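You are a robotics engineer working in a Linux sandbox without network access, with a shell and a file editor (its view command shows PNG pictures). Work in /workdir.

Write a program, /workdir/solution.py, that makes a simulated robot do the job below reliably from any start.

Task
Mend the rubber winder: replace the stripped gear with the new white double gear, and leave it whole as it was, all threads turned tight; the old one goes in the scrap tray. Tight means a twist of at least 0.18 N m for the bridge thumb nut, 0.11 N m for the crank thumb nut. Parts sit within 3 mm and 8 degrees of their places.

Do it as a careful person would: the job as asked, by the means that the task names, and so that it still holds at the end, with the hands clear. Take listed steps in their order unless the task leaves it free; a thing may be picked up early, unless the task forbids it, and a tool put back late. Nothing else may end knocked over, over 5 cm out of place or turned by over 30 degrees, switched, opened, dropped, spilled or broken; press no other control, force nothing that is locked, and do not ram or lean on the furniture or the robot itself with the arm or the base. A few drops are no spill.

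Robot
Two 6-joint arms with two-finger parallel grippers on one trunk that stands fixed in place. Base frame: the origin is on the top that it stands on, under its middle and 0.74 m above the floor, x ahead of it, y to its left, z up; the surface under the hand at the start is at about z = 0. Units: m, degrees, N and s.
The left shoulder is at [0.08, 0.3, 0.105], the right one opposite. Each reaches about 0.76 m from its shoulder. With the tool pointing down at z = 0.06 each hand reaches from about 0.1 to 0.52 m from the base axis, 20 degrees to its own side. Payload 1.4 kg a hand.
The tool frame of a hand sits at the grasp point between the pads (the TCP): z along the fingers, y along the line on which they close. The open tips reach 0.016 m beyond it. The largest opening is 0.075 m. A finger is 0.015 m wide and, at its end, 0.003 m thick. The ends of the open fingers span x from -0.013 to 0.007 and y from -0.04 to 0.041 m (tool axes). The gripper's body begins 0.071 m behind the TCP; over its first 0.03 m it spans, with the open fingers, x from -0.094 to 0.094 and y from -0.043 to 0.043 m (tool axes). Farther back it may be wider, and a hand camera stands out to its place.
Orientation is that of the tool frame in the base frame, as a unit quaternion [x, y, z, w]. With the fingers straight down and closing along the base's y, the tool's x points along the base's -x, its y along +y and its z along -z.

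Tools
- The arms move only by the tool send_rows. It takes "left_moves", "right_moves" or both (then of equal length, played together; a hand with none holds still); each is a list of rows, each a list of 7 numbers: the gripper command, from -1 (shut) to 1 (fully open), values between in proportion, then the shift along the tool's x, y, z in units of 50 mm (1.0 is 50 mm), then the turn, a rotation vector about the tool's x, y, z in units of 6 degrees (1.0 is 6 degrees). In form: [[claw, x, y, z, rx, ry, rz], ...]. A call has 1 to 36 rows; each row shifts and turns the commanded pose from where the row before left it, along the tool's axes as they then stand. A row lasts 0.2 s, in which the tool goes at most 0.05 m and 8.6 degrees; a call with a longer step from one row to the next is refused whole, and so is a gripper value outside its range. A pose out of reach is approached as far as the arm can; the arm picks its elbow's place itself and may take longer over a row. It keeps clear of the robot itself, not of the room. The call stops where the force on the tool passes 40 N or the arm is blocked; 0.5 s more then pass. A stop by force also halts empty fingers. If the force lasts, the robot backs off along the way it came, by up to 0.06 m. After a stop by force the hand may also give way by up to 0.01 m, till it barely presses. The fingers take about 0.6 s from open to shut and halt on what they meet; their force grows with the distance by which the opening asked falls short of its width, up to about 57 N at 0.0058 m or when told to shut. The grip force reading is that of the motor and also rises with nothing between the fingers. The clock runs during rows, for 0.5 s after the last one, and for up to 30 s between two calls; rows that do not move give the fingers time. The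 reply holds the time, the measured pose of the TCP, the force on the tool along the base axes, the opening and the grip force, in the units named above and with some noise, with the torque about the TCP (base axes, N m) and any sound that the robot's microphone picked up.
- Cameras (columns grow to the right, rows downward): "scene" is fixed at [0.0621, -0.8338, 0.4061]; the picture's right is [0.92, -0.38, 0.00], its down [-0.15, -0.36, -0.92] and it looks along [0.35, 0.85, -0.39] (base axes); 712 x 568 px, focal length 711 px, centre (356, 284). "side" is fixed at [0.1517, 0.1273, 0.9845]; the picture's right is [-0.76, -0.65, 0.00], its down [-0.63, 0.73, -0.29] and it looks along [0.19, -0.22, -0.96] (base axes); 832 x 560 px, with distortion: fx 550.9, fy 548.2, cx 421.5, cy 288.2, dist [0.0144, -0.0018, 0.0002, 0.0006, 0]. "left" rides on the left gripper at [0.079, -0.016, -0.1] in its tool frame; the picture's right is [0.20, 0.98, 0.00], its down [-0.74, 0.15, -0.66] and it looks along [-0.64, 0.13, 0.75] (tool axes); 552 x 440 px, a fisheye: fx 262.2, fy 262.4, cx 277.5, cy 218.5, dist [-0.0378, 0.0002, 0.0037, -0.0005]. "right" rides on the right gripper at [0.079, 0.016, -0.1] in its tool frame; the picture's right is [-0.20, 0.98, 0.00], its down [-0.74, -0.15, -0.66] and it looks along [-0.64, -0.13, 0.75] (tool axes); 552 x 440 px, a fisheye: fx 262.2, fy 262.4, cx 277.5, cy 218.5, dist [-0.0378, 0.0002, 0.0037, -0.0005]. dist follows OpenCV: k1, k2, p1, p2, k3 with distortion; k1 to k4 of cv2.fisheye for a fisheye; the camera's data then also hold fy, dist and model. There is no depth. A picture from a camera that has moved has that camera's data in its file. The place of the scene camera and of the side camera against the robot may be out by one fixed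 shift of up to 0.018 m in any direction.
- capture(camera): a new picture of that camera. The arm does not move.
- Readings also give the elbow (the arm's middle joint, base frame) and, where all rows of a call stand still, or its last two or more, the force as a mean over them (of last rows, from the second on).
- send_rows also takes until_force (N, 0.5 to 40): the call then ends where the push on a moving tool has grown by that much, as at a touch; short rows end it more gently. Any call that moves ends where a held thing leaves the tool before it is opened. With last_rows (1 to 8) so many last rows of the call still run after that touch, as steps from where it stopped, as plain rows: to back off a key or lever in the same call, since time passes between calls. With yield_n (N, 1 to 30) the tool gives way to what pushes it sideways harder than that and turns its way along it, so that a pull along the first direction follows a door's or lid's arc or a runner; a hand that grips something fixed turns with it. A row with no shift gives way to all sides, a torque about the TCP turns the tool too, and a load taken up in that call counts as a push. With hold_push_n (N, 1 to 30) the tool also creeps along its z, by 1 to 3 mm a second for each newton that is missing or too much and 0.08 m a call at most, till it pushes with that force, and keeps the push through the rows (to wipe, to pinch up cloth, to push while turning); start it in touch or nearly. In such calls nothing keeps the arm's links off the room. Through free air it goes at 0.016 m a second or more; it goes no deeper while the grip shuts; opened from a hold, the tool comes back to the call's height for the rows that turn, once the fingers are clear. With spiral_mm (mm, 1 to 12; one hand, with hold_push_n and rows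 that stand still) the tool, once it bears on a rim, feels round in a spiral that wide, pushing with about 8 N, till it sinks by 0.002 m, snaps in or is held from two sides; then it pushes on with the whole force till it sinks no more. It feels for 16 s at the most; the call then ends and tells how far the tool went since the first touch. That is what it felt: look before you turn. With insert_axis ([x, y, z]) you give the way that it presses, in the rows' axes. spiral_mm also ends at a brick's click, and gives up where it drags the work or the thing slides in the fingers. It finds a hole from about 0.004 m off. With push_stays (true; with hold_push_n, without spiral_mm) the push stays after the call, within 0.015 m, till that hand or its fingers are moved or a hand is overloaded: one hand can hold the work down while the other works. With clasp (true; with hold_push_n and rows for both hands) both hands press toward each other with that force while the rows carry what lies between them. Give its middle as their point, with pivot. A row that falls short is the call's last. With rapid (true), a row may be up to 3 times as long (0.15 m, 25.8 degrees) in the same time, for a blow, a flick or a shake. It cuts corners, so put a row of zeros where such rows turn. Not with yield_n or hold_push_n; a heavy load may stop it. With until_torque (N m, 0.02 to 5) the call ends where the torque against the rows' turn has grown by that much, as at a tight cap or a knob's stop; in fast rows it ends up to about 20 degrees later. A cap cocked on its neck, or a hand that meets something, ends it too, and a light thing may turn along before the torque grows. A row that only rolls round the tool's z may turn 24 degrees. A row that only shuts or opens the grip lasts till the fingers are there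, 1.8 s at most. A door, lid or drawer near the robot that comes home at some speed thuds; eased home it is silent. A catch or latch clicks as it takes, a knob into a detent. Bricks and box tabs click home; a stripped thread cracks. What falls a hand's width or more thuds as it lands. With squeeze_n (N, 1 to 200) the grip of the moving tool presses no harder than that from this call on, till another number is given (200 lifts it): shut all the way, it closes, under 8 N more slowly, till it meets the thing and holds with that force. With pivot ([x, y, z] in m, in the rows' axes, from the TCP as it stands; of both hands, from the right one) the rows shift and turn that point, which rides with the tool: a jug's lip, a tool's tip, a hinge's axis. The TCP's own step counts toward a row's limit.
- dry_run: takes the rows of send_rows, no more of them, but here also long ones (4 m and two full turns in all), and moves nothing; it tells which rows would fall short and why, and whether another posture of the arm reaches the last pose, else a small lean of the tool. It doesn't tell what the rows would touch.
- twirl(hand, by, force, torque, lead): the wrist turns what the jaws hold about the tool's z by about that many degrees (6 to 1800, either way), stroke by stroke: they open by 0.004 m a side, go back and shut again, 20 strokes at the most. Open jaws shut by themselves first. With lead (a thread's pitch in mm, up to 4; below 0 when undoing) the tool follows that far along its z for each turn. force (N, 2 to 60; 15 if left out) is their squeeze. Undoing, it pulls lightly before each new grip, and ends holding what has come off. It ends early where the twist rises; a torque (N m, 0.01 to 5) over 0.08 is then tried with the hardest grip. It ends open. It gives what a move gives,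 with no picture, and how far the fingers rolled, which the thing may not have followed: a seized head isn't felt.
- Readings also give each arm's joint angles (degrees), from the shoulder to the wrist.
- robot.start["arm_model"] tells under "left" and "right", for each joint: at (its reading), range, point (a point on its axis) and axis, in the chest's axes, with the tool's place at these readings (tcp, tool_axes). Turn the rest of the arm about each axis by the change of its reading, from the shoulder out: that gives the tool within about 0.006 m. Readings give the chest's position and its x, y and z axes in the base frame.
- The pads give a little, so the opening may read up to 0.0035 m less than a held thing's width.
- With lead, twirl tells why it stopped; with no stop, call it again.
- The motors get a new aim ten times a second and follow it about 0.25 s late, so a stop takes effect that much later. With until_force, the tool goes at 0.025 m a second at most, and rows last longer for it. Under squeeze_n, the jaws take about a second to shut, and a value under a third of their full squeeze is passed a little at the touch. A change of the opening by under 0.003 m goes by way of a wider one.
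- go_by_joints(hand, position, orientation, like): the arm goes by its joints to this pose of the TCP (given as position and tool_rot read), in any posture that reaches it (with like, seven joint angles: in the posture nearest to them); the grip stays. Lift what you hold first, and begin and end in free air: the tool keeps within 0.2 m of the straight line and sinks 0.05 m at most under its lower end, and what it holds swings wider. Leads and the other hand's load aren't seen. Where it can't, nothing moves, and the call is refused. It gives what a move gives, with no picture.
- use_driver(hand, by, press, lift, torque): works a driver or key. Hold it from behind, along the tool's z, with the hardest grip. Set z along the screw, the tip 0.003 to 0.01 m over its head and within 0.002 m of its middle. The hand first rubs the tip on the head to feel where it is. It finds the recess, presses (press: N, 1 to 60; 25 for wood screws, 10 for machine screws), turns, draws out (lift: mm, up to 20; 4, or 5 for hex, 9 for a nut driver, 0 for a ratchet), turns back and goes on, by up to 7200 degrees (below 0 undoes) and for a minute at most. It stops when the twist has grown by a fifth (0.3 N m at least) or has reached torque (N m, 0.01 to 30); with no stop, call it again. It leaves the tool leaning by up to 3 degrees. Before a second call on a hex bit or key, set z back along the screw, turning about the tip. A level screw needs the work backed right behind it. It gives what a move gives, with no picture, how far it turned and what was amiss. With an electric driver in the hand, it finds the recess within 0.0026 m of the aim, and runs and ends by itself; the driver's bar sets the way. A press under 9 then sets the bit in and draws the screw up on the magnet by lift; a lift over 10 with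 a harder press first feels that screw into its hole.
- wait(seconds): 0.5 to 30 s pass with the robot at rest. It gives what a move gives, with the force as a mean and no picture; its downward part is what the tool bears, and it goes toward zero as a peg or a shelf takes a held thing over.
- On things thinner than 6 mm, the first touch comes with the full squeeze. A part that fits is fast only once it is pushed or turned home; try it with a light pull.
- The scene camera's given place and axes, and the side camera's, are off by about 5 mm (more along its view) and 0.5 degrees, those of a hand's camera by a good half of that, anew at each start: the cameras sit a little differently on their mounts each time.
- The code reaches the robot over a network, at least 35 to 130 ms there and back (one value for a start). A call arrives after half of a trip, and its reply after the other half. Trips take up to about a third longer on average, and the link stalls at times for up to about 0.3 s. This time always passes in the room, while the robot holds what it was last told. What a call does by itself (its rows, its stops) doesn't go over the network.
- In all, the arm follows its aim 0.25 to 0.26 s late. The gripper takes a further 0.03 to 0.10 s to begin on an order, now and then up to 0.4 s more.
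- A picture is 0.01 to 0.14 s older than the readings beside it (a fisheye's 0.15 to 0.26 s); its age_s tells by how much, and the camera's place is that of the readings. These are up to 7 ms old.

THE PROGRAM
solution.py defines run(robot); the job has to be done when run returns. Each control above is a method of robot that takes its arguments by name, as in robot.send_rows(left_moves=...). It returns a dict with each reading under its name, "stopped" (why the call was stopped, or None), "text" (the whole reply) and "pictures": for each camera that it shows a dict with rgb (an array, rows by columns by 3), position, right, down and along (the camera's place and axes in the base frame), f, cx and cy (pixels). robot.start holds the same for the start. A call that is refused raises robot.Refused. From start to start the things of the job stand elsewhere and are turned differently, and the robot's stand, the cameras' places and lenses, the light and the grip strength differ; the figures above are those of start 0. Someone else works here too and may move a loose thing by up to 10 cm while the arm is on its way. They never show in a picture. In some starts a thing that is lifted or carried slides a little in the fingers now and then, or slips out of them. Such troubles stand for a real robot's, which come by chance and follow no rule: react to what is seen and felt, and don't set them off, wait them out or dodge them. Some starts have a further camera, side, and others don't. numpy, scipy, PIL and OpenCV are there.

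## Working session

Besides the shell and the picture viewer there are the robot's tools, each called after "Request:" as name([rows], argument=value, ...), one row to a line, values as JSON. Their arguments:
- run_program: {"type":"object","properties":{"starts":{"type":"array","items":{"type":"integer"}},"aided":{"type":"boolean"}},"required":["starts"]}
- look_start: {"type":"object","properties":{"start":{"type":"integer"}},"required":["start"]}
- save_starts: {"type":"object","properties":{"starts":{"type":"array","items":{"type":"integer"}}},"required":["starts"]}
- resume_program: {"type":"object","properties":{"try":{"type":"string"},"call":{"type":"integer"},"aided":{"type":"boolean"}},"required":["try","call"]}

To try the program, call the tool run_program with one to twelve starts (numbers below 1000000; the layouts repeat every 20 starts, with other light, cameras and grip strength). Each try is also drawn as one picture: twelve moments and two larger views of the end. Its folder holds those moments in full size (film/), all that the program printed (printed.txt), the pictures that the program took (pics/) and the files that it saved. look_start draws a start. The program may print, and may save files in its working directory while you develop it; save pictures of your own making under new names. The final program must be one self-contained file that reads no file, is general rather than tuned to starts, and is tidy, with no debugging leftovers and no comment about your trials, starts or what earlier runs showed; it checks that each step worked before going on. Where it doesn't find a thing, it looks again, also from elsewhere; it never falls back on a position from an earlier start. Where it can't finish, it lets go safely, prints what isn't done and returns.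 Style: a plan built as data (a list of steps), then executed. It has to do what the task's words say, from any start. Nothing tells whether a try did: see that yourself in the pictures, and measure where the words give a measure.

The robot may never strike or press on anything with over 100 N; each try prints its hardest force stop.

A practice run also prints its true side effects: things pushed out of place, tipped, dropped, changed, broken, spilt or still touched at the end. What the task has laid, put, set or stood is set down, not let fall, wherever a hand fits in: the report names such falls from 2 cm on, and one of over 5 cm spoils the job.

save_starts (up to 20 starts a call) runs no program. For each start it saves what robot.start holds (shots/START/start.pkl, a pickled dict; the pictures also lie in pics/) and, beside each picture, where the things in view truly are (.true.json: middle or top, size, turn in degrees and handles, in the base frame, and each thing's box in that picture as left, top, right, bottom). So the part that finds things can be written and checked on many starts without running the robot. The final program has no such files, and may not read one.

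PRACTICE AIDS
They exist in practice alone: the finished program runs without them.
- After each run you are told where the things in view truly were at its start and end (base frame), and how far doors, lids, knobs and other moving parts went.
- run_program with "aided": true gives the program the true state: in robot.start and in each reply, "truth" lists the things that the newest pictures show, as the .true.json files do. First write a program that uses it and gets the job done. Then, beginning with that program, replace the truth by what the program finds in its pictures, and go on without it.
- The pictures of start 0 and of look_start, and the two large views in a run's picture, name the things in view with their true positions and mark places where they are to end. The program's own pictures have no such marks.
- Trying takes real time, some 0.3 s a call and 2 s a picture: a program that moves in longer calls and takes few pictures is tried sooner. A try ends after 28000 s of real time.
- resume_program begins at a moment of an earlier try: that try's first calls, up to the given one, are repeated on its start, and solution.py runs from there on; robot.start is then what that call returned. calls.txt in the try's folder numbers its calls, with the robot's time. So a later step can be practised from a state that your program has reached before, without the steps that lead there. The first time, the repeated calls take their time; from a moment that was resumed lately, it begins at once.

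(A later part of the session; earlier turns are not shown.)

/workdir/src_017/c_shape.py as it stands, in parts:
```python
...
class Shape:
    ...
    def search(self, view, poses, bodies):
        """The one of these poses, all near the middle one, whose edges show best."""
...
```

```bash
cd /workdir; cat src/g_handling.py src/h_job.py
```

```text
# ---------------------------------------------------------------- handling things

class Handling(Bench):
    """Picking up, setting down and sliding onto pins."""
    HOVER = 16

    def __init__(self, robot):
        super().__init__(robot)
        self.reserved = []

    def grip_for(self, hand, part):
        """The handiest grip that the arm reaches and that touches nothing, with the part's width there."""
        bearing, obstacles = hand.bearing(part.middle)[0], self.obstacles(part)
        grip = part.grip((part.heading or bearing) - yaw_of(part.pose))
        if part.on_winder and abs(wrap(yaw_of(part.pose @ grip) - bearing)) < 110:
            return grip, part.width
        own = apply(part.pose, part.shape.rims)
        for margin in (4, 1):
            for grip, (_, width, depth) in part.grips(bearing):
                tool = part.pose @ grip
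                if tilt_of(tool) > 124 and abs(tool[2, 1]) < 0.21:
                    lifted = part.tool_for(grip, width)
                    bodies = hand.gripper(lifted, width + PLAY)
                    if ((lifted - tool)[2, 3] < depth + 1 and headroom(own, bodies, 0.3) > 0
                            and hand.reaches(lifted) and headroom(obstacles, bodies, margin) > 0):
                        return grip, width
        raise Trouble(f"the {part.name} cannot be gripped where it lies")

    def reach_for(self, hand, part, grip, width):
        """Brings the open jaws round a part."""
        hand.width = width
        hand.jaw_rows(width + PLAY)
        self.travel(hand, part.tool_for(grip, width), self.HOVER)
        for _ in range(4):
            view = self.look(hand)
            pose = self.match(view, part, part.pose, *((1.6, 3 * max(2, part.rock)) if part.on_winder else ()))
            if pose is None:
                part.lost = True
                raise Trouble(f"the {part.name} is not where it was")
            part.pose = pose
            if hand.line_up(part.tool_for(grip, width), FINGERTIP, self.HOVER, 1.2):
                break
        hand.lower(part.tool_for(grip, width), FINGERTIP, 0.7)

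    def close_on(self, hand, part):
        hand.grip()
        if not -4.5 < hand.opening - hand.width < 2.5:
            part.lost = True
            raise Trouble(f"the jaws missed the {part.name}")
        view, across = hand.look(), hand.pose[:3, 1]
        pose = at(*across * (across @ (hand.pose - part.pose)[:3, 3])) @ part.pose
        part.pose, shares = part.shape.fit([self.sight(view, part)], pose, at(*pose[:3, 3], yaw_of(hand.pose)),
                                           [0.7, 0.3, 0, 0.5, 0.7, 2 * bool(part.period)], [1.6, 0, 0, 0, 0, 0])
        hand.note("match", part=part.name, at=part.pose, score=shares[0], colour=None)
        hand.load, hand.grasp = part, inverse(hand.pose) @ part.pose

    def check_grasp(self, hand):
        """Looks at the held part, and follows it if it has slid or swung between the pads."""
        part, view = hand.load, hand.look()
        how = [(view, view.fingers)], hand.held, at(*apply(hand.pose, [0, 0, 8]), yaw_of(hand.pose))
        part.pose, (best,) = part.shape.fit(*how, [0.2, 0.2, 0, 0.3, 0.4, 0.5 * bool(part.period)])
        kept, kept_share = part.pose, best
        for reaches, enough in (([5, 0, 10, 0, 6, 0], 0.88), ([2.4, 0, 2.4, 0, 35, 0], 0.55)):
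            if best < enough:
                pose, (share,) = part.shape.fit(*how, [1.5, 0.3, 2, 0.7, 5, bool(part.period)], reaches)
                if share > max(best + 0.1, 0.35):
                    part.pose, best = pose, share
        hand.note("grasp", part=part.name, was=hand.held, kept=kept, slid=part.pose, scores=(kept_share, best))
        hand.grasp = inverse(hand.pose) @ part.pose
        return view

    def lift(self, hand):
        part, start = hand.load, hand.pose
        clear = part.first + 4 if part.on_winder else part.pose[2, 3] + 16
        for extra in (5, 12, 20):
            hand.go(raised(start, max(0, clear - (start @ hand.grasp)[2, 3]) + extra), step=6)
            self.check_grasp(hand)
            if part.pose[2, 3] > clear:
                return
        raise Trouble(f"the {part.name} does not come free")

    def fetch(self, hand, part):
        """Ends with the part in the usual grip, clear of what it stood on. One that has gone astray
        is sought, and one that has fallen over is first stood up."""
        for _ in range(5):
            if hand.load is not part:
                if part.lost:
                    self.seek(hand, part)
                self.reach_for(hand, part, *self.grip_for(hand, part))
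                self.close_on(hand, part)
            self.lift(hand)
            if hand.width == part.width and part.is_usual(inverse(hand.grasp)):
                return
            self.stand_up(hand)
        raise Trouble(f"the {part.name} cannot be stood up")

    def stand_up(self, hand):
        """Sets the held part on the mat as nearly upright as the hand can lean."""
        part, tool = hand.load, inverse(hand.grasp)
        axis = np.cross(tool[:3, 2], -UP)
        for lean in range(60, 0, -5):
            excess = np.radians(max(0, 180 - tilt_of(tool) - lean))
            attitude = frame(turn(axis * excess / (np.linalg.norm(axis) + 1e-9)), [0, 0, 0])
            if underside(attitude @ tool, hand.opening) > min(part.shape.lowest(attitude), tool[2, 3] - TIP) - 2:
                break
        hand.note("say", text=f"STAND UP lean {lean} rel {180 - tilt_of(tool):.0f} left {tilt_of(attitude):.0f}")
        self.set_down(hand, self.free_spot(hand, part, hand.grasp, attitude))

    def free_spot(self, hand, part, grasp, attitude=np.eye(4)):
        """The nearest place on the mat where the part can be set down and picked up again.
        What the left hand reaches is kept for the old gear."""
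        obstacles, here = np.vstack([self.obstacles(part), *self.reserved]), hand.pose[:2, 3]
        near, far = (200, 410) if part.name == "old gear" else (450, np.inf)
        places = [place for place in sorted(MAT_POINTS, key=lambda place: np.linalg.norm(place[:2] - here))
                  if 200 < hand.bearing(place)[1] < 400 and near < self.left.bearing(place)[1] < far]
        for margin, turned, place in product((24, 12), (0, 45, -45, 90, -90), places):
            bearing = hand.bearing(place)[0]
            pose = at(*place, bearing + turned - yaw_of(attitude @ inverse(grasp))) @ attitude
            pose = raised(pose, MAT_Z - part.shape.lowest(pose))
            rims, tool = apply(pose, part.shape.rims), pose @ inverse(grasp)
            if (abs(wrap(part.heading + yaw_of(pose) - bearing, part.period or 1)) < 100
                    and rims[:, 0].min() > -135 and np.abs(rims[:, 1]).max() < 420
                    and headroom(obstacles, part.shape.bodies(pose), margin) > 0
                    and headroom(obstacles, hand.gripper(tool, hand.width + PLAY), 12) > 0 and hand.reaches(tool)):
                return pose
        raise Trouble(f"there is no room for the {part.name}")

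    def turned_for(self, hand, pose, yaw, period=0):
        """The pose turned about its z, by whole periods, to bring the holding tool nearest to `yaw`."""
        turned = wrap(yaw - yaw_of(pose @ inverse(hand.grasp)))
        return pose @ at(0, 0, 0, turned - wrap(turned, period) if period else turned)

    def turned_clear(self, hand, pose):
        """The pose of a round part, turned so that the holding hand touches nothing."""
        obstacles, bearing = self.obstacles(), hand.bearing(pose[:3, 3])[0]
        return max((self.turned_for(hand, pose, bearing + turned) for turned in TURNS), key=lambda pose: headroom(
            obstacles, hand.gripper(pose @ inverse(hand.grasp), hand.width + PLAY), 8) > 0)

    def let_go(self, hand):
        """Opens the jaws, lifts them off and looks at how the part stands."""
        hand.load.pose, hand.load, self.views = hand.held, None, []
        hand.grip(hand.width + 12)
        hand.go(raised(hand.pose, self.HOVER + 6), step=6)
        return self.look(hand)

    def set_down(self, hand, pose):
        """Lowers the held part till it bears, and lets go. If it does not stay so, it counts as lost."""
        part = hand.load
        self.travel(hand, pose @ inverse(hand.grasp), 26)
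        self.check_grasp(hand)
        goal, point = pose @ inverse(hand.grasp), apply(hand.grasp, part.shape.middle)
        goal = raised(goal, max(0.0, MAT_Z - underside(goal, hand.opening)))
        hand.line_up(goal, point, 26, 3, 4)
        hand.lower(goal, point, 4)
        hand.note("seat", part=part.name, off=gap(pose, hand.held))
        if (apply(hand.pose, point) - apply(goal, point))[2] > 5.5:
            self.reserved.append(apply(pose, part.shape.rims))
            raise Trouble(f"something is in the way of the {part.name}")
        view = self.let_go(hand)
        found = self.match(view, part, at(*part.pose[:2, 3], pose[2, 3], yaw_of(part.pose))) if tilt_of(pose) < 20 else None
        part.pose, part.lost = (part.pose, True) if found is None else (found, False)

    def work_down(self, hand, aim, height, radii):
        """Stirs the held part round `aim`, in one circle after another, till it is below `height`."""
        for radius in radii:
            hand.note("probe", part=hand.load.name, off=gap(aim, hand.held))
            if hand.held[2, 3] < height:
                break
            hand.stir(aim, radius, hand.load.rock)
        return hand.held[2, 3] < height

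    def thread(self, hand, seat, first, snug):
        """Brings the held part over a pin that ends at the height `first` and fits closely from `snug`
        on, and slides it down to the pose `seat`."""
        part = hand.load
        entry, height = raised(seat, snug - seat[2, 3]), first - snug + 9
        self.travel(hand, entry @ inverse(hand.grasp), height)
        for _ in range(5):
            self.check_grasp(hand)
            goal, point = entry @ inverse(hand.grasp), hand.grasp[:3, 3]
            if hand.line_up(goal, point, height, 0.55, 0.5 if part.shape is BRIDGE else 1.5):
                break
        hand.lower(goal, point, 7)
        self.check_grasp(hand)
        if self.work_down(hand, raised(entry, -7), snug - 3, (0.7, 1.2, 0.7, 1.8, 2.4, 3.0)):
            hand.go(raised(seat, -2) @ inverse(hand.grasp), step=4)
            self.work_down(hand, raised(seat, -3), seat[2, 3] + 2, (0.5, 0.5, 1.0))
        view = self.check_grasp(hand)
        if part.pose[2, 3] > snug - 3:
            self.follow_winder(view)
            raise Trouble(f"the {part.name} does not go onto its pin")


# ---------------------------------------------------------------- the job

class Job(Handling):
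    """The steps of the plan. Each one raises Trouble unless it has seen or felt that it worked,
    and may then be begun again."""
    THREAD = 6.0

    def __init__(self, robot):
        super().__init__(robot)
        self.trestles = None

    def survey(self, part):
        """Finds the winder on the mat's grid, where the camera sits on the hand, and a loose part."""
        hand = self.right
        if not hand.fixes:
            self.find_origin(hand)
            self.set_mount(hand, ((-60, -200), (20, -250), (60, -170)))
        self.seek(hand, part)

    def find_origin(self, hand):
        hand.go(tool_at(*hand.pose[:2, 3], 190))
        for place in ((255, -200), (230, -120), (250, -280), (300, -200)):
            hand.go(tool_at(*place, 190, 0, 8))
            view = hand.picture()
            view.pose = view.fit_to_mat(at(-330, 170, 0) @ view.pose, inverse(hand.mount)[:3, 3])
            shift = None if view.pose is None else find_winder(view)
            if shift is not None:
                pose = at(*-shift, 0) @ view.pose
                hand.base = at(*(pose @ inverse(hand.mount) - hand.pose)[:2, 3], 0)
                hand.fixes.append((hand.joints, pose))
                hand.calibrate()
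                self.left.base = hand.base
                return
        raise Trouble("the winder is not to be seen")

    def set_mount(self, hand, places):
        shifts = []
        for place in places:
            self.travel(hand, tool_at(*place, 90, hand.bearing(np.array(place))[0]), 0)
            shifts.append(fit_mount(hand.look(), hand.mount, hand.opening)[0][:3, 3])
        hand.mount = frame(hand.mount[:3, :3], np.median(shifts, 0))
        hand.calibrate()

    def put_aside(self, hand, pose):
        part = hand.load
        self.set_down(hand, pose)
        if part.lost:
            raise Trouble(f"the {part.name} does not stand as it was put")

    def park(self, part):
        hand = self.right
        self.fetch(hand, part)
        self.put_aside(hand, self.free_spot(hand, part, hand.grasp))

    def trestle_for(self, nut):
        """The place on the mat where a bridge nut is to carry one end of the bridge."""
        if self.trestles is None:
            bridge = self.parts["bridge"]
            self.trestles = self.free_spot(self.right, bridge, inverse(bridge.grip(0)))
            self.reserved.append(apply(raised(self.trestles, 14), BRIDGE.rims))
        return self.trestles @ at(0, 50 * np.sign(nut.home[1, 3]), 0)

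    def make_trestle(self, nut):
        hand = self.right
        self.fetch(hand, nut)
        self.put_aside(hand, self.turned_clear(hand, self.trestle_for(nut)))

    def park_on_trestles(self, part):
        """Lays the thin bridge on its nuts, where the jaws get a good hold of it again."""
        hand, nuts = self.right, [self.parts["left nut"], self.parts["right nut"]]
        for nut in nuts:
            if hand.load is not part and np.linalg.norm((nut.pose - self.trestle_for(nut))[:3, 3]) > 10:
                self.make_trestle(nut)
        self.fetch(hand, part)
        left, right = (nut.pose[:3, 3] for nut in nuts)
        self.put_aside(hand, at(*(left + right) / 2 + 14 * UP, np.degrees(np.arctan2(*(left - right)[:2] * [-1, 1]))))

    def park_on_peg(self, part):
        """Sets the crank, which cannot stand alone, on its rest."""
        hand, rest = self.right, at(-30, 170, MAT_Z)
        self.fetch(hand, part)
        self.thread(hand, rest, 21, 21)
        found = self.match(self.let_go(hand), part, rest, 3.2)
        if found is None:
            part.lost = True
            raise Trouble(f"the {part.name} is not on its rest")
        part.pose = found

    def put_on(self, part):
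        """Slides a part down its pin to its place; a nut, to where its thread begins."""
        hand, gear = self.right, self.parts["drive gear"]
        if part.shape is CRANK and hand.load is None:
            found = self.match(self.peer(hand, gear.middle, 0, 90), gear, gear.pose, 0.8, 24)
            gear.pose = gear.pose if found is None else found
        self.fetch(hand, part)
        seat = self.turned_for(hand, part.home, part.heading or hand.bearing(part.home[:3, 3])[0], part.period)
        seat = raised(seat, self.THREAD if part.twist else 0)
        key = wrap(yaw_of(gear.pose) - yaw_of(seat), 90) if part.shape is CRANK else 0
        self.thread(hand, seat @ at(0, 0, 0, key), part.first, part.snug)
        if abs(key) > 2:
            hand.go(seat @ inverse(hand.grasp), step=4)
        view = self.let_go(hand)
        found = self.match_on_pin(view, part, raised(part.pose, (seat - part.pose)[2, 3]))
        if found is None or found[2, 3] > seat[2, 3] + 2:
            part.lost = True
            raise Trouble(f"the {part.name} does not sit in its place")
        part.pose = raised(found, (seat - found)[2, 3])

    def scrap(self, part):
        """The left hand lays a part in the tray."""
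        hand, tray = self.left, self.parts["tray"]
        if not hand.fixes:
            self.withdraw(self.right)
            hand.go(tool_at(*hand.pose[:2, 3], 170), tool_at(-20, 330, 170, hand.bearing(np.array([-20, 330]))[0], 8))
            hand.look()
            self.set_mount(hand, ((-60, 400), (40, 380), (40, 250)))
        if hand.load is None:
            self.find_tray(hand, self.peer(hand, tray.middle, 0, 130))
        self.fetch(hand, part)
        self.put_aside(hand, self.turned_for(hand, raised(tray.pose, 4), hand.bearing(tray.middle)[0]))
        self.find_tray(hand, self.peer(hand, tray.middle, 0, 130))
        if (np.abs(apply(inverse(tray.pose) @ part.pose, part.shape.rims)) > [46, 61, 30]).any():
            raise Trouble(f"the {part.name} is not in the tray")

    def find_tray(self, hand, view):
        tray = self.parts["tray"]
        found = self.match(view, tray, tray.pose, 6, 6)
        if found is None:
            self.seek(hand, tray)
        else:
            tray.pose = found

    def withdraw(self, hand):
        """Takes a hand clear of the work, to its own side."""
        place = hand.foot + at(0, 0, 0, 20 if hand is self.left else -20)[:3, 0] * 260
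        self.travel(hand, tool_at(*place[:2], 150), 0)

    def stand_clear(self, _):
        for hand in (self.right, self.left):
            self.withdraw(hand)

    # ------------------------------------------------------------ nuts

    def sweep(self, hand, nut):
        """The widest range of yaws through which the open jaws can turn round a nut."""
        obstacles = self.obstacles(nut)
        obstacles = obstacles[obstacles[:, 2] > nut.home[2, 3] + 19]
        yaws = hand.bearing(nut.home[:3, 3])[0] + around(105, 5)
        runs = ndimage.label([headroom(obstacles, hand.gripper(at(*nut.home[:3, 3]) @ nut.grip(yaw), nut.width + 11), 2) > 0
                              for yaw in yaws])[0]
        yaws = yaws[runs == np.bincount(runs)[1:].argmax() + 1]
        return yaws[0], yaws[-1]

    def surround(self, hand, nut, yaw):
        self.reach_for(hand, nut, nut.grip(yaw - yaw_of(nut.pose)), nut.width)

    def swing_back(self, hand, nut, yaw):
        """Swings the open jaws round a nut to a yaw, and gives the tool's place for gripping it."""
        place = (nut.pose @ nut.grip(0))[:3, 3] + 1.5 * UP
        hand.send(hand.jaw_rows(nut.width + 11) + hand.swing_rows(place, yaw_of(hand.pose), yaw), rapid=True)
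        return place

    def spin(self, hand, nut, start, end, turns, squeezes):
        """Turns a nut in strokes from one yaw to the other. `squeezes` are how much narrower than the nut
        the jaws are set in the first stroke and in the others."""
        rise = (end - start) / 360
        for count in range(max(1, int(np.ceil(turns / abs(rise))))):
            place = self.swing_back(hand, nut, start)
            hand.send(hand.jaw_rows(nut.width - squeezes[count > 0]) + hand.swing_rows(place + rise * UP, start, end), rapid=True)
            nut.pose = raised(nut.pose, np.clip(rise, -self.height_of(nut), self.THREAD - self.height_of(nut)))
            hand.note("say", text=f"stroke {count} twist {hand.twist:.3f} gf {hand.reply['right_grip_force']}")
            if count % 3 == 0:
                hand.look()

    @staticmethod
    def height_of(nut):
        return (nut.pose - nut.home)[2, 3]

    def unscrew(self, nut):
        """Ends with the nut off its thread, in the hand."""
        hand = self.right
        if nut.lost:
            self.seek(hand, nut)
        if hand.load or not nut.on_winder:
            return
        low, high = self.sweep(hand, nut)
        self.surround(hand, nut, low)
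        turns = self.THREAD + 0.2 - self.height_of(nut)
        for _ in range(8):
            self.spin(hand, nut, low, high, turns, (5, 2.8))
            hand.grip(nut.width + PLAY)
            self.surround(hand, nut, (low + high) / 2)
            self.close_on(hand, nut)
            start = hand.pose
            hand.go(raised(start, 9), step=4)
            if hand.pose[2, 3] > start[2, 3] + 4:
                return
            hand.load, turns = None, 0.5
        raise Trouble(f"the {nut.name} does not come off")

    def screw(self, nut):
        """Runs a nut down with a light grip, then turns it on in small steps till the twist is reached."""
        hand = self.right
        if nut.lost:
            self.seek(hand, nut)
        if hand.load or not nut.on_winder:
            self.put_on(nut)
        low, high = self.sweep(hand, nut)
        self.surround(hand, nut, high)
        self.spin(hand, nut, high, low, self.height_of(nut), (2.5, 2.5))
        for _ in range(3):
            place, yaw, twist = self.swing_back(hand, nut, high), high, 0.0
            hand.grip(None, 100 * nut.twist)
            while yaw > low + 5 and twist < nut.twist:
                step = min(yaw - low, 3 if twist > 0.13 else 8)
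                hand.send(hand.swing_rows(place, yaw, yaw - step, 30))
                yaw, twist = yaw - step, -hand.twist
                hand.note("say", text=f"tighten {yaw:.0f} {yaw_of(hand.pose):.1f} twist {hand.twist:.3f} gf {hand.reply['right_grip_force']}")
            hand.grip(nut.width + 12, 200)
            if twist >= nut.twist:
                break
        hand.go(raised(hand.pose, self.HOVER + 6), step=6)
        found = self.match_on_pin(self.look(hand), nut, raised(nut.home, 2.5))
        if found is None or twist < nut.twist or (found - nut.home)[2, 3] > 2:
            nut.pose, nut.lost = (nut.pose, True) if found is None else (found, False)
            raise Trouble(f"the {nut.name} is not down and tight")

    # ------------------------------------------------------------ when things go wrong

    def attempt(self, step, part, tries=6):
        """Does a step, beginning it again after trouble. True if it worked."""
        hand = self.left if step is Job.scrap else self.right
        for _ in range(tries):
            try:
                if hand.fixes and hand.load is None:
                    self.take_stock(self.right if step is not Job.scrap else hand)
                step(self, part)
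                return True
            except (Trouble, hand.robot.Refused) as trouble:
                print(f"Trouble: {trouble}.")
                hand.note("say", text=f"TROUBLE {trouble}")
                hand.aim = hand.reported
                if hand.load is None:
                    with suppress(Trouble):
                        hand.grip(max(hand.opening, hand.width + PLAY), 200)
        return False

    def give_up(self):
        """Sets down what is held, and takes the hands clear."""
        for hand in (self.right, self.left):
            if hand.load:
                with suppress(Trouble):
                    self.lift(hand)
                    self.stand_up(hand)
            with suppress(Trouble):
                if hand.load:
                    self.let_go(hand)
                if hand.fixes:
                    self.withdraw(hand)


PLAN = [
    (Job.survey, "new gear"),
    (Job.unscrew, "crank nut"), (Job.park, "crank nut"),
    (Job.park_on_peg, "crank"),
    (Job.unscrew, "left nut"), (Job.make_trestle, "left nut"),
    (Job.unscrew, "right nut"), (Job.make_trestle, "right nut"),
    (Job.park_on_trestles, "bridge"),
    (Job.park, "spacer"),
    (Job.park, "drive gear"),
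    (Job.park, "old gear"),
    (Job.put_on, "new gear"),
    (Job.put_on, "drive gear"),
    (Job.put_on, "spacer"),
    (Job.put_on, "bridge"),
    (Job.put_on, "right nut"), (Job.screw, "right nut"),
    (Job.put_on, "left nut"), (Job.screw, "left nut"),
    (Job.put_on, "crank"),
    (Job.put_on, "crank nut"), (Job.screw, "crank nut"),
    (Job.scrap, "old gear"),
    (Job.stand_clear, "frame"),
]


def run(robot):
    job = Job(robot)
    for index, (step, name) in enumerate(PLAN):
        if not job.attempt(step, job.parts[name]):
            job.give_up()
            print("Not done:", "; ".join(f"{step.__name__.replace('_', ' ')}: {name}" for step, name in PLAN[index:]))
            return
    print("The winder is mended, and the stripped gear is in the scrap tray.")
```

```bash
cd /workdir; cat dev/harness.py dev/mock.py dev/ed.py dev/evs.sh dev/lg.py dev/t30.py; cat solution.py; ls runs | tail -22
```

```text
"""practice harness: counts calls, logs, pickles the job between steps"""
import pickle,os,sys,glob,types,numpy as np,time,traceback
np.set_printoptions(precision=2,suppress=True,linewidth=200)
def load_core():
    m=types.ModuleType('core'); sys.modules['core']=m
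    src=''.join(open(f).read() for f in sorted(glob.glob('/workdir/src/[a-z]_*.py')))
    open('core_used.py','w').write(src) if 'runs' in os.getcwd() else None
    exec(compile(src,'core_used.py','exec'),m.__dict__); return m
core=load_core()
class Proxy:
    def __init__(s,robot,n=0): s._r=robot; s.n=n; s.start=robot.start; s.Refused=robot.Refused; s.t=0; s.truth=None; s.npic=0
    def __getattr__(s,k):
        if k.startswith('_'): raise AttributeError(k)
        f=getattr(s._r,k)
        def g(**kw):
            if k=='send_rows' and DROP and JOB:
                key=[x for x in kw if x.endswith('_moves')][0]; h=getattr(JOB[0],key[:-6]); rows=kw[key]
                if h.load and STEP[0] in DROP:
                    if DROP[STEP[0]]<len(rows):
                        i=max(1,DROP.pop(STEP[0])); op=min(1,(h.opening+9)/37.5-1)
                        rows=rows[:i]+[[op]+r[1:] for r in rows[i:i+2]]+[[op]+[0.0]*6]*2+[[-1.0]+[0.0]*6]*2
                        s.n+=1; r=f(**dict(kw,**{key:rows[-36:]})); r['stopped']='test drop'; s.t=r['t']; ev(s.n,'TEST DROP',h.load.name); return r
                    DROP[STEP[0]]-=len(rows)
            if s.t>LIMIT[0]: raise TimeoutError('practice limit')
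            s.n+=1; r=f(**kw); s.t=r.get('t',s.t)
            if 'truth' in r: s.truth=r['truth']
            if k=='capture': s.pic=list(r['pictures'].values())[0]
            txt=r.get('text','')
            if r.get('stopped') or any(w in txt for w in('hear','ound','thud','click','crack')): ev('%d SAYS %s | %s'%(s.n,r.get('stopped'),[l for l in txt.split('\n') if any(w in l for w in('hear','ound','thud','click','crack'))]))
            return r
        return g
    def __getstate__(s): return dict(n=s.n,t=s.t)
DROP={}; LIMIT=[1e9]; LOG=[]; STEP=['']; W0=[np.zeros(3)]
TN={'crank nut':'crank thumb nut','left nut':'bridge thumb nut','right nut':'bridge thumb nut','crank':'crank','bridge':'gear bridge','spacer':'spacer collar','drive gear':'drive gear','old gear':'stripped gear','new gear':'white double gear','tray':'scrap tray','frame':'winder frame','pegs':'-'}
def ev(*a):
    if 'runs' in os.getcwd():
        with open('events.txt','a') as f: print(*a,file=f)
def f1(v): return '['+' '.join('%.1f'%x for x in v)+']'
def brief(P): return '%s y%.1f t%.1f'%(f1(P[:3,3]),core.yaw_of(P),core.tilt_of(P))
def true_of(truth,name,near):
    c=[t for t in truth or [] if t['name']==TN[name] and 'centre' in t]
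    if not c: return 'T?'
    t=min(c,key=lambda t:np.linalg.norm(np.array(t['centre'])*1e3+W0[0]-near)); p=np.array(t['centre'])*1e3+W0[0]
    if name=='crank': a=np.radians(t['yaw']+90); p[:2]-=25.5*np.array([-np.sin(a),np.cos(a)])
    return 'T[%.0f %.0f %.1f] y%.0f t%d'%(p[0],p[1],p[2]-t['size'][2]*500,core.wrap(t['yaw']+90),t['tilt'])
D6=np.array([1,1,1,57.3,57.3,57.3])
def note(self,kind,**d):
    d.update(kind=kind,side=self.side,n=self.robot.n,t=self.robot.t,joints=self.joints,pose=self.pose,aim=self.aim,opening=self.opening,mount=self.mount,base=self.base,offsets=self.offsets,step=STEP[0],claw=self.claw,load=self.load and self.load.name,grasp=self.grasp,twist=self.twist)
    r=self.reply; d['F']=r.get(self.side+'_wrist_force'); d['Tq']=r.get(self.side+'_wrist_torque'); d['gf']=r.get(self.side+'_grip_force'); d['reported']=self.reported
    n=self.robot.n; truth=getattr(self.robot,'truth',None)
    if 'view' in d:
        d.pop('view'); d['pic']={k:v for k,v in self.robot.pic.items() if k!='rgb'}; d['truth']=truth
        if JOB: d['poses']={k:p.pose for k,p in JOB[0].parts.items()}; d['lost']=[k for k,p in JOB[0].parts.items() if p.lost]
        if d['fit'] is None: ev(n,'NO GRID',brief(self.pose))
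        else:
            c=core.gap(self.pose,d['fit']@core.inverse(self.mount))*D6
            if np.abs(c).max()>3.5: ev(n,'big correction',f1(c))
    elif kind=='match' and (d['part']!='frame' or d['score']<0.4): ev(n,'match',d['part'],brief(d['at']),'s%.2f c%s'%(d['score'],d['colour'] and round(d['colour'],2)),true_of(truth,d['part'],d['at'][:3,3]))
    elif kind=='grasp':
        g=core.inverse(d['was'])@d['slid']
        ev(n,'grasp',d['part'],brief(d['kept']),'s%.2f/%.2f'%d['scores'],'slid',f1(core.gap(d['was'],d['slid'])*D6),'op%.1f'%self.opening,true_of(truth,d['part'],d['kept'][:3,3]))
    elif kind in('probe','seat'): ev(n,kind,d['part'],f1(d['off']*D6),'F',d['F'])
    elif kind=='miss': ev(n,'   miss',f1(d['miss'][:2]),'%.1f'%np.degrees(d['miss'][5]),''.join('%d'%o for o in d['off']))
    elif kind=='say': ev(n,d['text'])
    LOG.append(d)
core.Hand.note=note; JOB=[]
def save(job,name):
    for h in (job.right,job.left): h.reply={k:v for k,v in h.reply.items() if k!='pictures'}
    shapes={k:p.shape for k,p in job.parts.items()}
    for p in job.parts.values(): p.shape=None
    views,job.views=job.views,[]
    pickle.dump(job,open('state_%d.pkl'%job.right.robot.n,'wb')); pickle.dump(LOG,open('log.pkl','wb')); job.views=views
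    for k,p in job.parts.items(): p.shape=shapes[k]
    ev('== %s: call %d t %.0f cpu %.0f'%(name,job.right.robot.n,job.right.robot.t,time.process_time())); STEP[0]=name
def origin(robot):
    c=[t['centre'] for t in robot.start.get('truth',[]) if t['name']=='winder frame']
    if c: W0[0]=-np.array([c[0][0],c[0][1],0])*1e3
def begin(robot):
    origin(robot); JOB[:]=[core.Job(Proxy(robot))]; return JOB[0]
def load(folder,n):
    job=pickle.load(open(glob.glob('/workdir/runs/%s/state_%d.pkl'%(folder,n))[0],'rb'))
    for k,p in core.make_parts().items():
        old=job.parts[k]; keep=old.pose,old.home; old.__dict__.update(p.__dict__); old.pose,old.home=keep
    return job
def resume(robot,folder,n):
    job=load(folder,n); p=Proxy(robot,n); origin(robot)
    job.right.robot=job.left.robot=p; JOB[:]=[job]
    for h in (job.right,job.left): h.take(robot.start) if h.side+'_position' in robot.start else 0
    return job
def err(h,G):
    return core.gap(G,h.pose)*D6
def start_no(): return int(os.getcwd().split('start')[-1])
def play(job,plan=None,total=2300,each=650):
    for step,name in plan or core.PLAN:
        STEP[0]='%s %s'%(step.__name__,name)
        LIMIT[0]=min(total,job.right.robot.t+each)
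        try: ok=job.attempt(step,job.parts[name])
        except TimeoutError: save(job,'timeout '+STEP[0]); print('TIMEOUT',STEP[0],job.right.robot.t); return False
        except Exception: ev('CRASH',traceback.format_exc()); save(job,'crash'); raise
        if not ok:
            save(job,'gave up '+STEP[0]); print('GAVE UP',STEP[0],job.right.robot.t); LIMIT[0]=1e9; job.give_up(); return False
        save(job,STEP[0])
    print('done',job.right.robot.t,'cpu',round(time.process_time())); return True
"""logic smoke test: ideal arm, belief = truth"""
from harness import *
import core
from core import *
import json
class Refused(Exception): pass
class Mock:
    Refused=Refused
    def __init__(s,n):
        s.start=pickle.load(open('/workdir/shots/%d/start.pkl'%n,'rb')); s.r={k:v for k,v in s.start.items() if k!='pictures'}; s.t=0; s.n=0; s.job=None
        T=[]
        for f in glob.glob('/workdir/shots/%d/pics/*.true.json'%n):
            t=json.load(open(f)); T+=t if isinstance(t,list) else t['things']
        s.T={t['name']:t for t in T if t.get('centre')}; s.minclear={}
    def send_rows(s,left_moves=None,right_moves=None,**kw):
        side='left' if left_moves else 'right'; rows=left_moves or right_moves; h=getattr(s.job,side)
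        assert len(rows)<=36
        P=h.reported; q=h.joints
        for r in rows:
            k=3 if kw.get('rapid') else 1
            assert np.linalg.norm(r[1:4])<=k and np.linalg.norm(r[4:])*6<=8.6*k,r
            P=P@frame(turn(np.radians(np.array(r[4:])*6)),np.array(r[1:4])*50); q=h.chain.solve(P,q)
            tool=h.base@P; ob=s.job.obstacles(*[p for p in s.job.lying() if np.linalg.norm(p.middle-h.base[:3,3]-P[:3,3])<30])
            for i,b in enumerate(h.gripper(tool,max(h.opening,(r[0]+1)*37.5))):
                d=(ob@b[:,:3].T+b[:,3]).max(1)
                if d.min()<1.0 and (STEP[0],s.n) not in s.minclear: s.minclear[STEP[0],s.n]=1; print('   NEAR',STEP[0],s.n,brief(tool),'body',i,ob[d.argmin()],'%.1f'%d.min())
        s.t+=0.2*len(rows)+0.65; s.n+=1
        j=np.zeros(7); j[Chain.JOINTS]=np.degrees(q)
        op=(rows[-1][0]+1)*37.5
        s.r.update({side+'_position':P[:3,3]/1e3,side+'_tool_rot':Rotation.from_matrix(P[:3,:3]).as_quat(),side+'_joint angles':j,side+'_opening':max(op,h.width-1.5)/1e3,side+'_wrist_torque':-0.4*P[:3,2],'stopped':None})
        return dict(s.r)
class V:
    placed=True
    def shows(s,p,b): return np.ones(len(p),bool)
def look(h):
    v=V(); v.pose=h.pose@h.mount; v.fingers=fingers(h.pose,h.opening); h.robot.n+=1; h.robot.t+=0.6
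    if not h.fixes: h.fixes.append(0)
    return v
Hand.look=look; Hand.calibrate=lambda h:None
core.fit_mount=lambda v,m,o:(m,1)
Shape.fit=lambda s,sights,pose,*a:(pose,np.ones(len(sights)))
Job.match_on_pin=lambda j,v,p,pose,*a:raised(pose,-1)
Shape.coloured=lambda *a:1.0
def find_origin(job,h):
    c=h.robot.T['winder frame']['centre']; h.base=job.left.base=at(-c[0]*1e3,-c[1]*1e3,0); h.fixes.append(0); h.go(tool_at(*h.pose[:2,3],190))
Job.find_origin=find_origin
def sightings(job,v,part):
    t=job.right.robot.T['white double gear']; return [(1,np.array(t['centre'])*1e3+job.right.base[:3,3])]
Job.sightings=sightings
def locate(job,sights,part,guess):
    t=job.right.robot.T['white double gear']; return at(*guess[:2],9,t['yaw']+90)
Job.locate=locate
gf=Job.grip_for
def grip_for(job,h,part):
    g,w=gf(job,h,part); t=part.pose@g
    if not part.is_usual(g) or abs(wrap(yaw_of(t)-h.bearing(part.middle)[0]))>20 and not part.on_winder: print('   grip',part.name,'rel yaw %.0f lean %.0f usual %s'%(wrap(yaw_of(t)-h.bearing(part.middle)[0]),180-tilt_of(t),part.is_usual(g)))
    return g,w
Job.grip_for=grip_for
def mk(n):
    r=Mock(n); job=r.job=Job(r)
    for h in (job.left,job.right): h.drag*=0; h.SLUGGISH=h.SLUGGISH*0
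    return job
if __name__=='__main__':
  for n in map(int,sys.argv[1:]):
    job=mk(n); out=[]; t0=time.process_time()
    for step,name in PLAN:
        STEP[0]=step.__name__+' '+name
        if not job.attempt(step,job.parts[name],1): print(n,'FAILED',STEP[0]); break
        if step.__name__ in('park','make_trestle','park_on_trestles','survey'): p=job.parts[name].pose; out.append('%s(%.0f,%.0f,y%.0f)'%(name,*p[:2,3],yaw_of(p)))
    print(n,job.right.foot[:2].round(),'t %.0f calls %d cpu %.0f'%(job.right.robot.t,job.right.robot.n,time.process_time()-t0),' '.join(out))
def sub(f,a,b):
    s=open('/workdir/src/'+f).read(); assert s.count(a)==1,(f,s.count(a),a); open('/workdir/src/'+f,'w').write(s.replace(a,b))
#!/bin/bash
# evs.sh run from to [width]
awk -v a=$2 -v b=$3 '($1+0>=a && $1+0<=b) || ($1=="==" && 0)' /workdir/runs/$1/events.txt | grep -v -E " miss | stroke | tighten " | cut -c1-${4:-150}
import sys
from harness import *
from core import *
L=pickle.load(open(glob.glob('/workdir/runs/%s/log.pkl'%sys.argv[1])[0],'rb')); a,b=int(sys.argv[2]),int(sys.argv[3])
s=pickle.load(open('/workdir/shots/0/start.pkl','rb')); ch={k:Chain(s,k) for k in('left','right')}
last=None
for e in L:
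    if not a<=e['n']<=b: continue
    if e['kind']=='look':
        print(e['n'],'look',e['pose'][:3,3],'corr',None if e['fit'] is None else gap(e['pose'],e['fit']@inverse(e['mount']))*[1,1,1,57.3,57.3,57.3])
    elif e['kind']=='send':
        lag=np.degrees(ch[e['side']].solve(e['aim'],e['joints'])-e['joints'])
        print(e['n'],'  q',np.degrees(e['joints']),'lag',lag,'F',e['F'],'T',e['Tq'],round(e['opening'],1))
    elif e['kind']=='drive': print('      short',np.degrees(e['path'][-1]-e['joints']),'sense',e['sense'].astype(int),'sag',np.degrees(e['sag']))
    elif e['kind']=='miss': print('      miss',e['miss'][:2])
from data import *
# t30.py run n part : locate on the three looks up to call n
def mkjob(e):
    job=Job.__new__(Job); job.parts=make_parts(); job.views=[]; job.reserved=[]
    for k,p in job.parts.items(): p.pose=e['poses'][k]; p.lost=k in e['lost']
    class H: load=None; foot=np.array([-295,-130,0.])
    H.note=staticmethod(lambda kind,**d: print('   ',kind,d.get('part'),brief(d['at']),'s%.2f c%s'%(d['score'],d['colour'])) if kind=='match' else None)
    job.right=job.left=H; return job
if __name__=='__main__':
    run=sys.argv[1]; K=looks(run+'/')
    for a in sys.argv[2:]:
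        n,name=a.split(':'); n=int(n); name=name.replace('_',' ')
        E=[e for e in K if e['n']<=n][-3:]; job=mkjob(E[-1]); part=job.parts[name]; guess=part.middle
        t0=time.process_time(); sights=[job.sight(view_of(e),part) for e in E if e['fit'] is not None]
        P=job.locate(sights,part,guess); print(a,guess,P is not None and brief(P),true_of(E[-1]['truth'],name,guess),'cpu %.1f'%(time.process_time()-t0))
import sys; sys.path.insert(0,'/workdir/dev')
from harness import *
DROPS={3:{'park crank nut':14,'park spacer':12},6:{'park_on_peg crank':22},7:{'make_trestle left nut':16,'park drive gear':34},
 8:{'park_on_trestles bridge':20,'put_on spacer':12},10:{'park old gear':18,'put_on drive gear':12},12:{'put_on new gear':20,'put_on right nut':18},13:{'park spacer':20,'put_on bridge':14,'put_on crank':14}}
def run(robot):
    DROP.update(DROPS.get(start_no(),{}))
    job=begin(robot); play(job,total=1900,each=520)
019_start0
019_start1
019_start11
019_start13
019_start15
019_start19
019_start2
019_start4
019_start5
019_start9
020_start1
020_start10
020_start12
020_start13
020_start15
020_start3
020_start4
020_start5
020_start6
020_start7
020_start8
020_start9
```

```bash
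cd /workdir/runs; python3 - <<'E'
import glob,re,collections
st=collections.defaultdict(list)
for f in sorted(glob.glob('020_*/events.txt')):
    cur=[]
    for l in open(f):
        if ' probe ' in l:
            m=re.search(r'probe (.*?) \[(.*?)\]',l); cur.append(float(m.group(2).split()[2]))
        if 'TROUBLE' in l: cur.append('T')
        if l.startswith('=='):
            name=l[3:].split(':')[0]
            if cur: st[name].append(f[9:11].strip('/')+':'+','.join(c if c=='T' else '%.0f'%c for c in cur))
            cur=[]
for k,v in st.items(): print(k,' | '.join(v)[:420])
E
grep -h "^==" 020_start5/events.txt | awk '{printf "%s %s %s t%s; ", $2,$3,$4,$(NF-2)}'
```

```text
park_on_peg crank 1:5,-0,3 | 10:2,3 | 12:3,3 | 13:1,3 | 15:3,2 | 3:-2,3 | 4:3,3 | 5:2,4 | 6:T,2,4 | 7:2,3 | 8:3,3 | 9:0,4
timeout unscrew left nut 1:T,T,T,T
gave up make_trestle left nut 10:T,T,T,T,T,T
put_on new gear 12:T,1,4 | 13:-0,3 | 15:2,3 | 5:1,4 | 6:3,4 | 7:-0,4 | 9:-0,3
put_on drive gear 12:-2,3 | 13:0,3 | 15:2,2 | 5:-1,8,3 | 6:2,3 | 7:-3,3 | 9:-1,6,2
put_on spacer 12:0,4 | 13:-2,3 | 15:1,5,4 | 5:2,4 | 6:1,4 | 7:2,4 | 9:-0,7,3
put_on bridge 12:-3,4 | 13:T,10,9,8,8,7,7,T,-2,4 | 15:-1,4 | 5:11,-0,5 | 6:-1,4 | 7:13,11,11,0,6,4 | 9:11,-1,5,4
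gave up put_on right nut 12:T,T,T,T,T,T
park spacer 13:T
put_on right nut 13:1,4 | 15:T,-3,4 | 5:-0,4 | 6:1,3 | 7:-1,4 | 9:1,4
put_on left nut 13:2,3 | 15:1,4 | 5:-1,4 | 6:3,5 | 7:-1,4 | 9:-1,4
timeout put_on crank 13:T
gave up put_on crank 15:7,7,7,7,7,7,T,7,7,7,7,7,7,T,7,7,7,7,7,7,T,7,7,7,7,7,6,T,7,7,7,7,7,7,T,7,7,7,7,7,7,T
park crank nut 3:T
gave up park spacer 3:T,T,T,T,T,T
gave up put_on new gear 4:T,T,T,T,T,T
put_on crank 5:7,7,7,7,7,7,T,7,7,7,7,7,7,T,7,7,7,7,6,6,T,7,7,7,7,7,7,T,-4,4 | 6:7,1,4 | 7:7,7,-0,5 | 9:7,7,2,4
put_on crank nut 5:-0,2 | 6:2,3 | 7:-1,3 | 9:-0,3
scrap old gear 5:T
make_trestle left nut 7:T
park drive gear 7:T
gave up park_on_trestles bridge 8:T,T,T,T,T,T
survey new gear: t50; unscrew crank nut: t191; park crank nut: t207; park_on_peg crank: call t249; unscrew left nut: t382; make_trestle left nut: t400; unscrew right nut: t548; make_trestle right nut: t562; park_on_trestles bridge: call t604; park spacer: call t636; park drive gear: t680; park old gear: t716; put_on new gear: t778; put_on drive gear: t822; put_on spacer: call t868; put_on bridge: call t948; put_on right nut: t986; screw right nut: t1129; put_on left nut: t1173; screw left nut: t1290; put_on crank: call t1555; put_on crank nut: t1596; screw crank nut: t1723; scrap old gear: t1876; stand_clear frame: call t1896; 
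```

```bash
cd /workdir/runs; for s in 15 5; do awk '/== screw left nut/{f=1} f' 020_start$s/events.txt | grep -E "match drive|probe crank|TROUBLE|grasp crank|miss" | awk '/probe/{c++; if(c%6!=1) next} {print}' | cut -c1-140 | head -32; echo; done
```

```text
583 match drive gear [-0.1 -30.1 53.0] y0.6 t0.4 s0.65 c0.91 T[0 -30 53.0] y1 t0
585    miss [-1.1 1.9] -0.3 000110
586    miss [-0.1 0.5] -0.4 000000
587    miss [0.5 0.5] -0.3 000000
592 grasp crank [-31.0 167.4 23.6] y-0.2 t0.7 s0.63/0.63 slid [0.0 0.1 0.0 0.1 0.0 -0.1] op18.7 T[-31 168 23.5] y-1 t1
594 grasp crank [-30.4 168.6 32.7] y-0.1 t0.5 s0.68/0.68 slid [0.0 0.0 0.0 0.0 -0.0 -0.0] op18.7 T[-30 169 32.5] y-1 t1
596 grasp crank [-2.2 -32.6 140.2] y0.5 t6.2 s0.59/0.59 slid [0.0 0.0 -0.0 -0.0 0.0 0.1] op18.7 T[-4 -34 141.5] y0 t6
596    miss [0.2 0.9] 0.2 000110
597    miss [-1.3 -1.0] 0.2 000100
598    miss [0.5 0.4] 0.2 000000
599 grasp crank [-2.9 -32.0 139.9] y0.6 t6.1 s0.59/0.59 slid [0.0 0.0 -0.0 -0.0 0.0 0.0] op18.7 T[-5 -34 141.5] y0 t6
599    miss [0.9 0.4] 0.2 000100
600    miss [-0.9 -0.7] 0.2 000100
601    miss [0.3 0.2] 0.2 000000
602 grasp crank [-2.4 -31.5 140.0] y0.6 t6.3 s0.59/0.59 slid [0.0 0.0 0.0 0.0 0.0 0.0] op18.7 T[-5 -32 141.5] y0 t6
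602    miss [0.4 -0.1] 0.2 000000
604 grasp crank [-1.1 -30.2 111.1] y0.5 t0.3 s0.70/0.70 slid [-0.0 0.0 -0.0 -0.1 0.0 0.1] op18.7 T[-1 -30 110.5] y0 t0
604 probe crank [-1.1 -0.2 7.1 -0.0 0.3 -0.1] F [-5.0, -0.5, 3.6]
611 grasp crank [0.7 -29.3 111.0] y-0.1 t3.4 s0.68/0.68 slid [-0.0 -0.0 -0.0 -0.1 0.0 0.0] op18.7 T[2 -28 109.5] y-1 t4
611 TROUBLE the crank does not go onto its pin
613 grasp crank [0.4 -28.1 128.3] y1.1 t4.7 s0.72/0.72 slid [-0.0 0.0 0.0 -0.0 0.1 -0.0] op18.7 T[2 -26 126.5] y0 t5
615 grasp crank [1.4 -27.2 136.9] y1.0 t4.2 s0.67/0.67 slid [-0.0 -0.0 0.0 -0.0 0.1 -0.0] op18.7 T[2 -26 135.5] y0 t4
617 grasp crank [0.0 -31.3 130.5] y2.2 t5.5 s0.64/0.64 slid [0.0 -0.0 0.0 0.0 0.0 -0.0] op18.7 T[-3 -32 131.5] y1 t6
617    miss [-1.1 0.4] -1.5 011101
618    miss [-2.0 -1.6] -1.2 011111
619    miss [-2.1 0.1] -0.9 000111
620    miss [-2.5 -2.9] -0.6 000111
621    miss [-0.1 -0.5] -0.7 001111
623 grasp crank [-2.9 -31.4 134.8] y0.9 t5.2 s0.62/0.62 slid [0.0 0.0 0.0 0.0 0.0 0.0] op18.7 T[-5 -32 135.5] y0 t5
623    miss [1.4 0.1] -0.3 000110
624    miss [-0.1 -0.6] -0.4 000010
625    miss [-0.2 -0.4] -0.3 000000

526 match drive gear [-0.1 -29.9 53.0] y-0.2 t0.3 s0.60 c0.91 T[0 -30 53.0] y0 t0
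528    miss [-0.7 3.3] -0.1 000110
529    miss [-0.6 0.2] -0.3 000000
530    miss [-0.1 -0.4] -0.2 000000
535 grasp crank [-30.5 169.4 25.0] y0.4 t0.4 s0.63/0.63 slid [-0.0 0.0 0.0 0.0 -0.0 0.0] op18.6 T[-31 168 24.5] y0 t1
537 grasp crank [-30.8 169.2 32.8] y0.4 t0.3 s0.60/0.60 slid [-0.0 0.0 0.0 0.0 -0.0 0.0] op18.6 T[-31 168 32.5] y0 t1
539 grasp crank [-2.7 -30.0 145.4] y-0.3 t6.6 s0.67/0.67 slid [-0.1 0.0 -0.0 0.0 0.0 -0.0] op18.6 T[-5 -30 146.5] y-1 t6
539    miss [-0.1 -0.9] 0.2 000010
540    miss [-0.2 -0.4] 0.3 000000
541 grasp crank [-3.1 -30.2 145.0] y-0.3 t6.5 s0.66/0.66 slid [-0.0 0.0 -0.0 0.0 0.0 -0.0] op18.5 T[-5 -30 145.5] y-1 t6
541    miss [0.3 -0.6] 0.3 000010
542    miss [0.3 -0.2] 0.3 000000
543 grasp crank [-3.0 -30.2 144.9] y-0.4 t6.5 s0.68/0.68 slid [-0.0 0.0 -0.0 0.0 0.0 -0.0] op18.5 T[-5 -31 145.5] y-1 t6
543    miss [0.3 -0.5] 0.3 000000
545 grasp crank [-0.5 -29.4 110.9] y-0.4 t0.3 s0.67/0.67 slid [-0.0 -0.0 -0.0 -0.1 0.0 0.1] op18.5 T[-0 -29 110.5] y-1 t0
545 probe crank [-0.5 0.6 6.9 0.0 0.3 -0.2] F [-3.8, -1.2, 3.7]
552 grasp crank [1.5 -28.8 110.9] y-1.0 t1.9 s0.67/0.67 slid [-0.0 -0.0 -0.0 -0.1 0.0 0.0] op18.5 T[2 -28 110.5] y-2 t2
552 TROUBLE the crank does not go onto its pin
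554 grasp crank [1.2 -28.8 119.8] y0.2 t4.5 s0.69/0.69 slid [-0.0 -0.0 0.0 -0.1 0.0 0.0] op18.5 T[4 -28 119.5] y-1 t4
556 grasp crank [1.8 -28.6 129.1] y0.1 t4.1 s0.69/0.69 slid [-0.0 0.0 0.0 -0.0 0.0 -0.0] op18.5 T[4 -28 128.5] y-1 t4
558 grasp crank [7.0 -27.7 139.3] y0.1 t2.6 s0.67/0.67 slid [0.0 -0.0 -0.0 -0.0 0.0 -0.0] op18.5 T[9 -27 138.5] y-1 t3
560 grasp crank [7.0 -33.8 132.8] y1.0 t7.1 s0.64/0.64 slid [0.0 0.0 0.0 0.1 -0.0 -0.1] op18.5 T[4 -34 133.5] y0 t7
560    miss [-8.3 3.4] -1.1 101111
561    miss [-10.6 0.9] -1.4 010111
562    miss [-5.0 -3.1] -1.4 001111
563    miss [-6.8 -3.3] -1.5 001111
564    miss [-7.6 -2.5] -0.8 010101
566 grasp crank [1.7 -28.2 129.7] y0.7 t6.0 s0.62/0.62 slid [0.0 0.0 0.0 0.0 -0.0 -0.1] op18.5 T[-1 -30 130.5] y0 t6
566    miss [-2.7 -2.1] -0.8 011111
567    miss [1.4 1.6] -0.2 011110
568    miss [0.8 0.7] -0.2 010100
569    miss [-0.8 0.9] -0.1 001110
```

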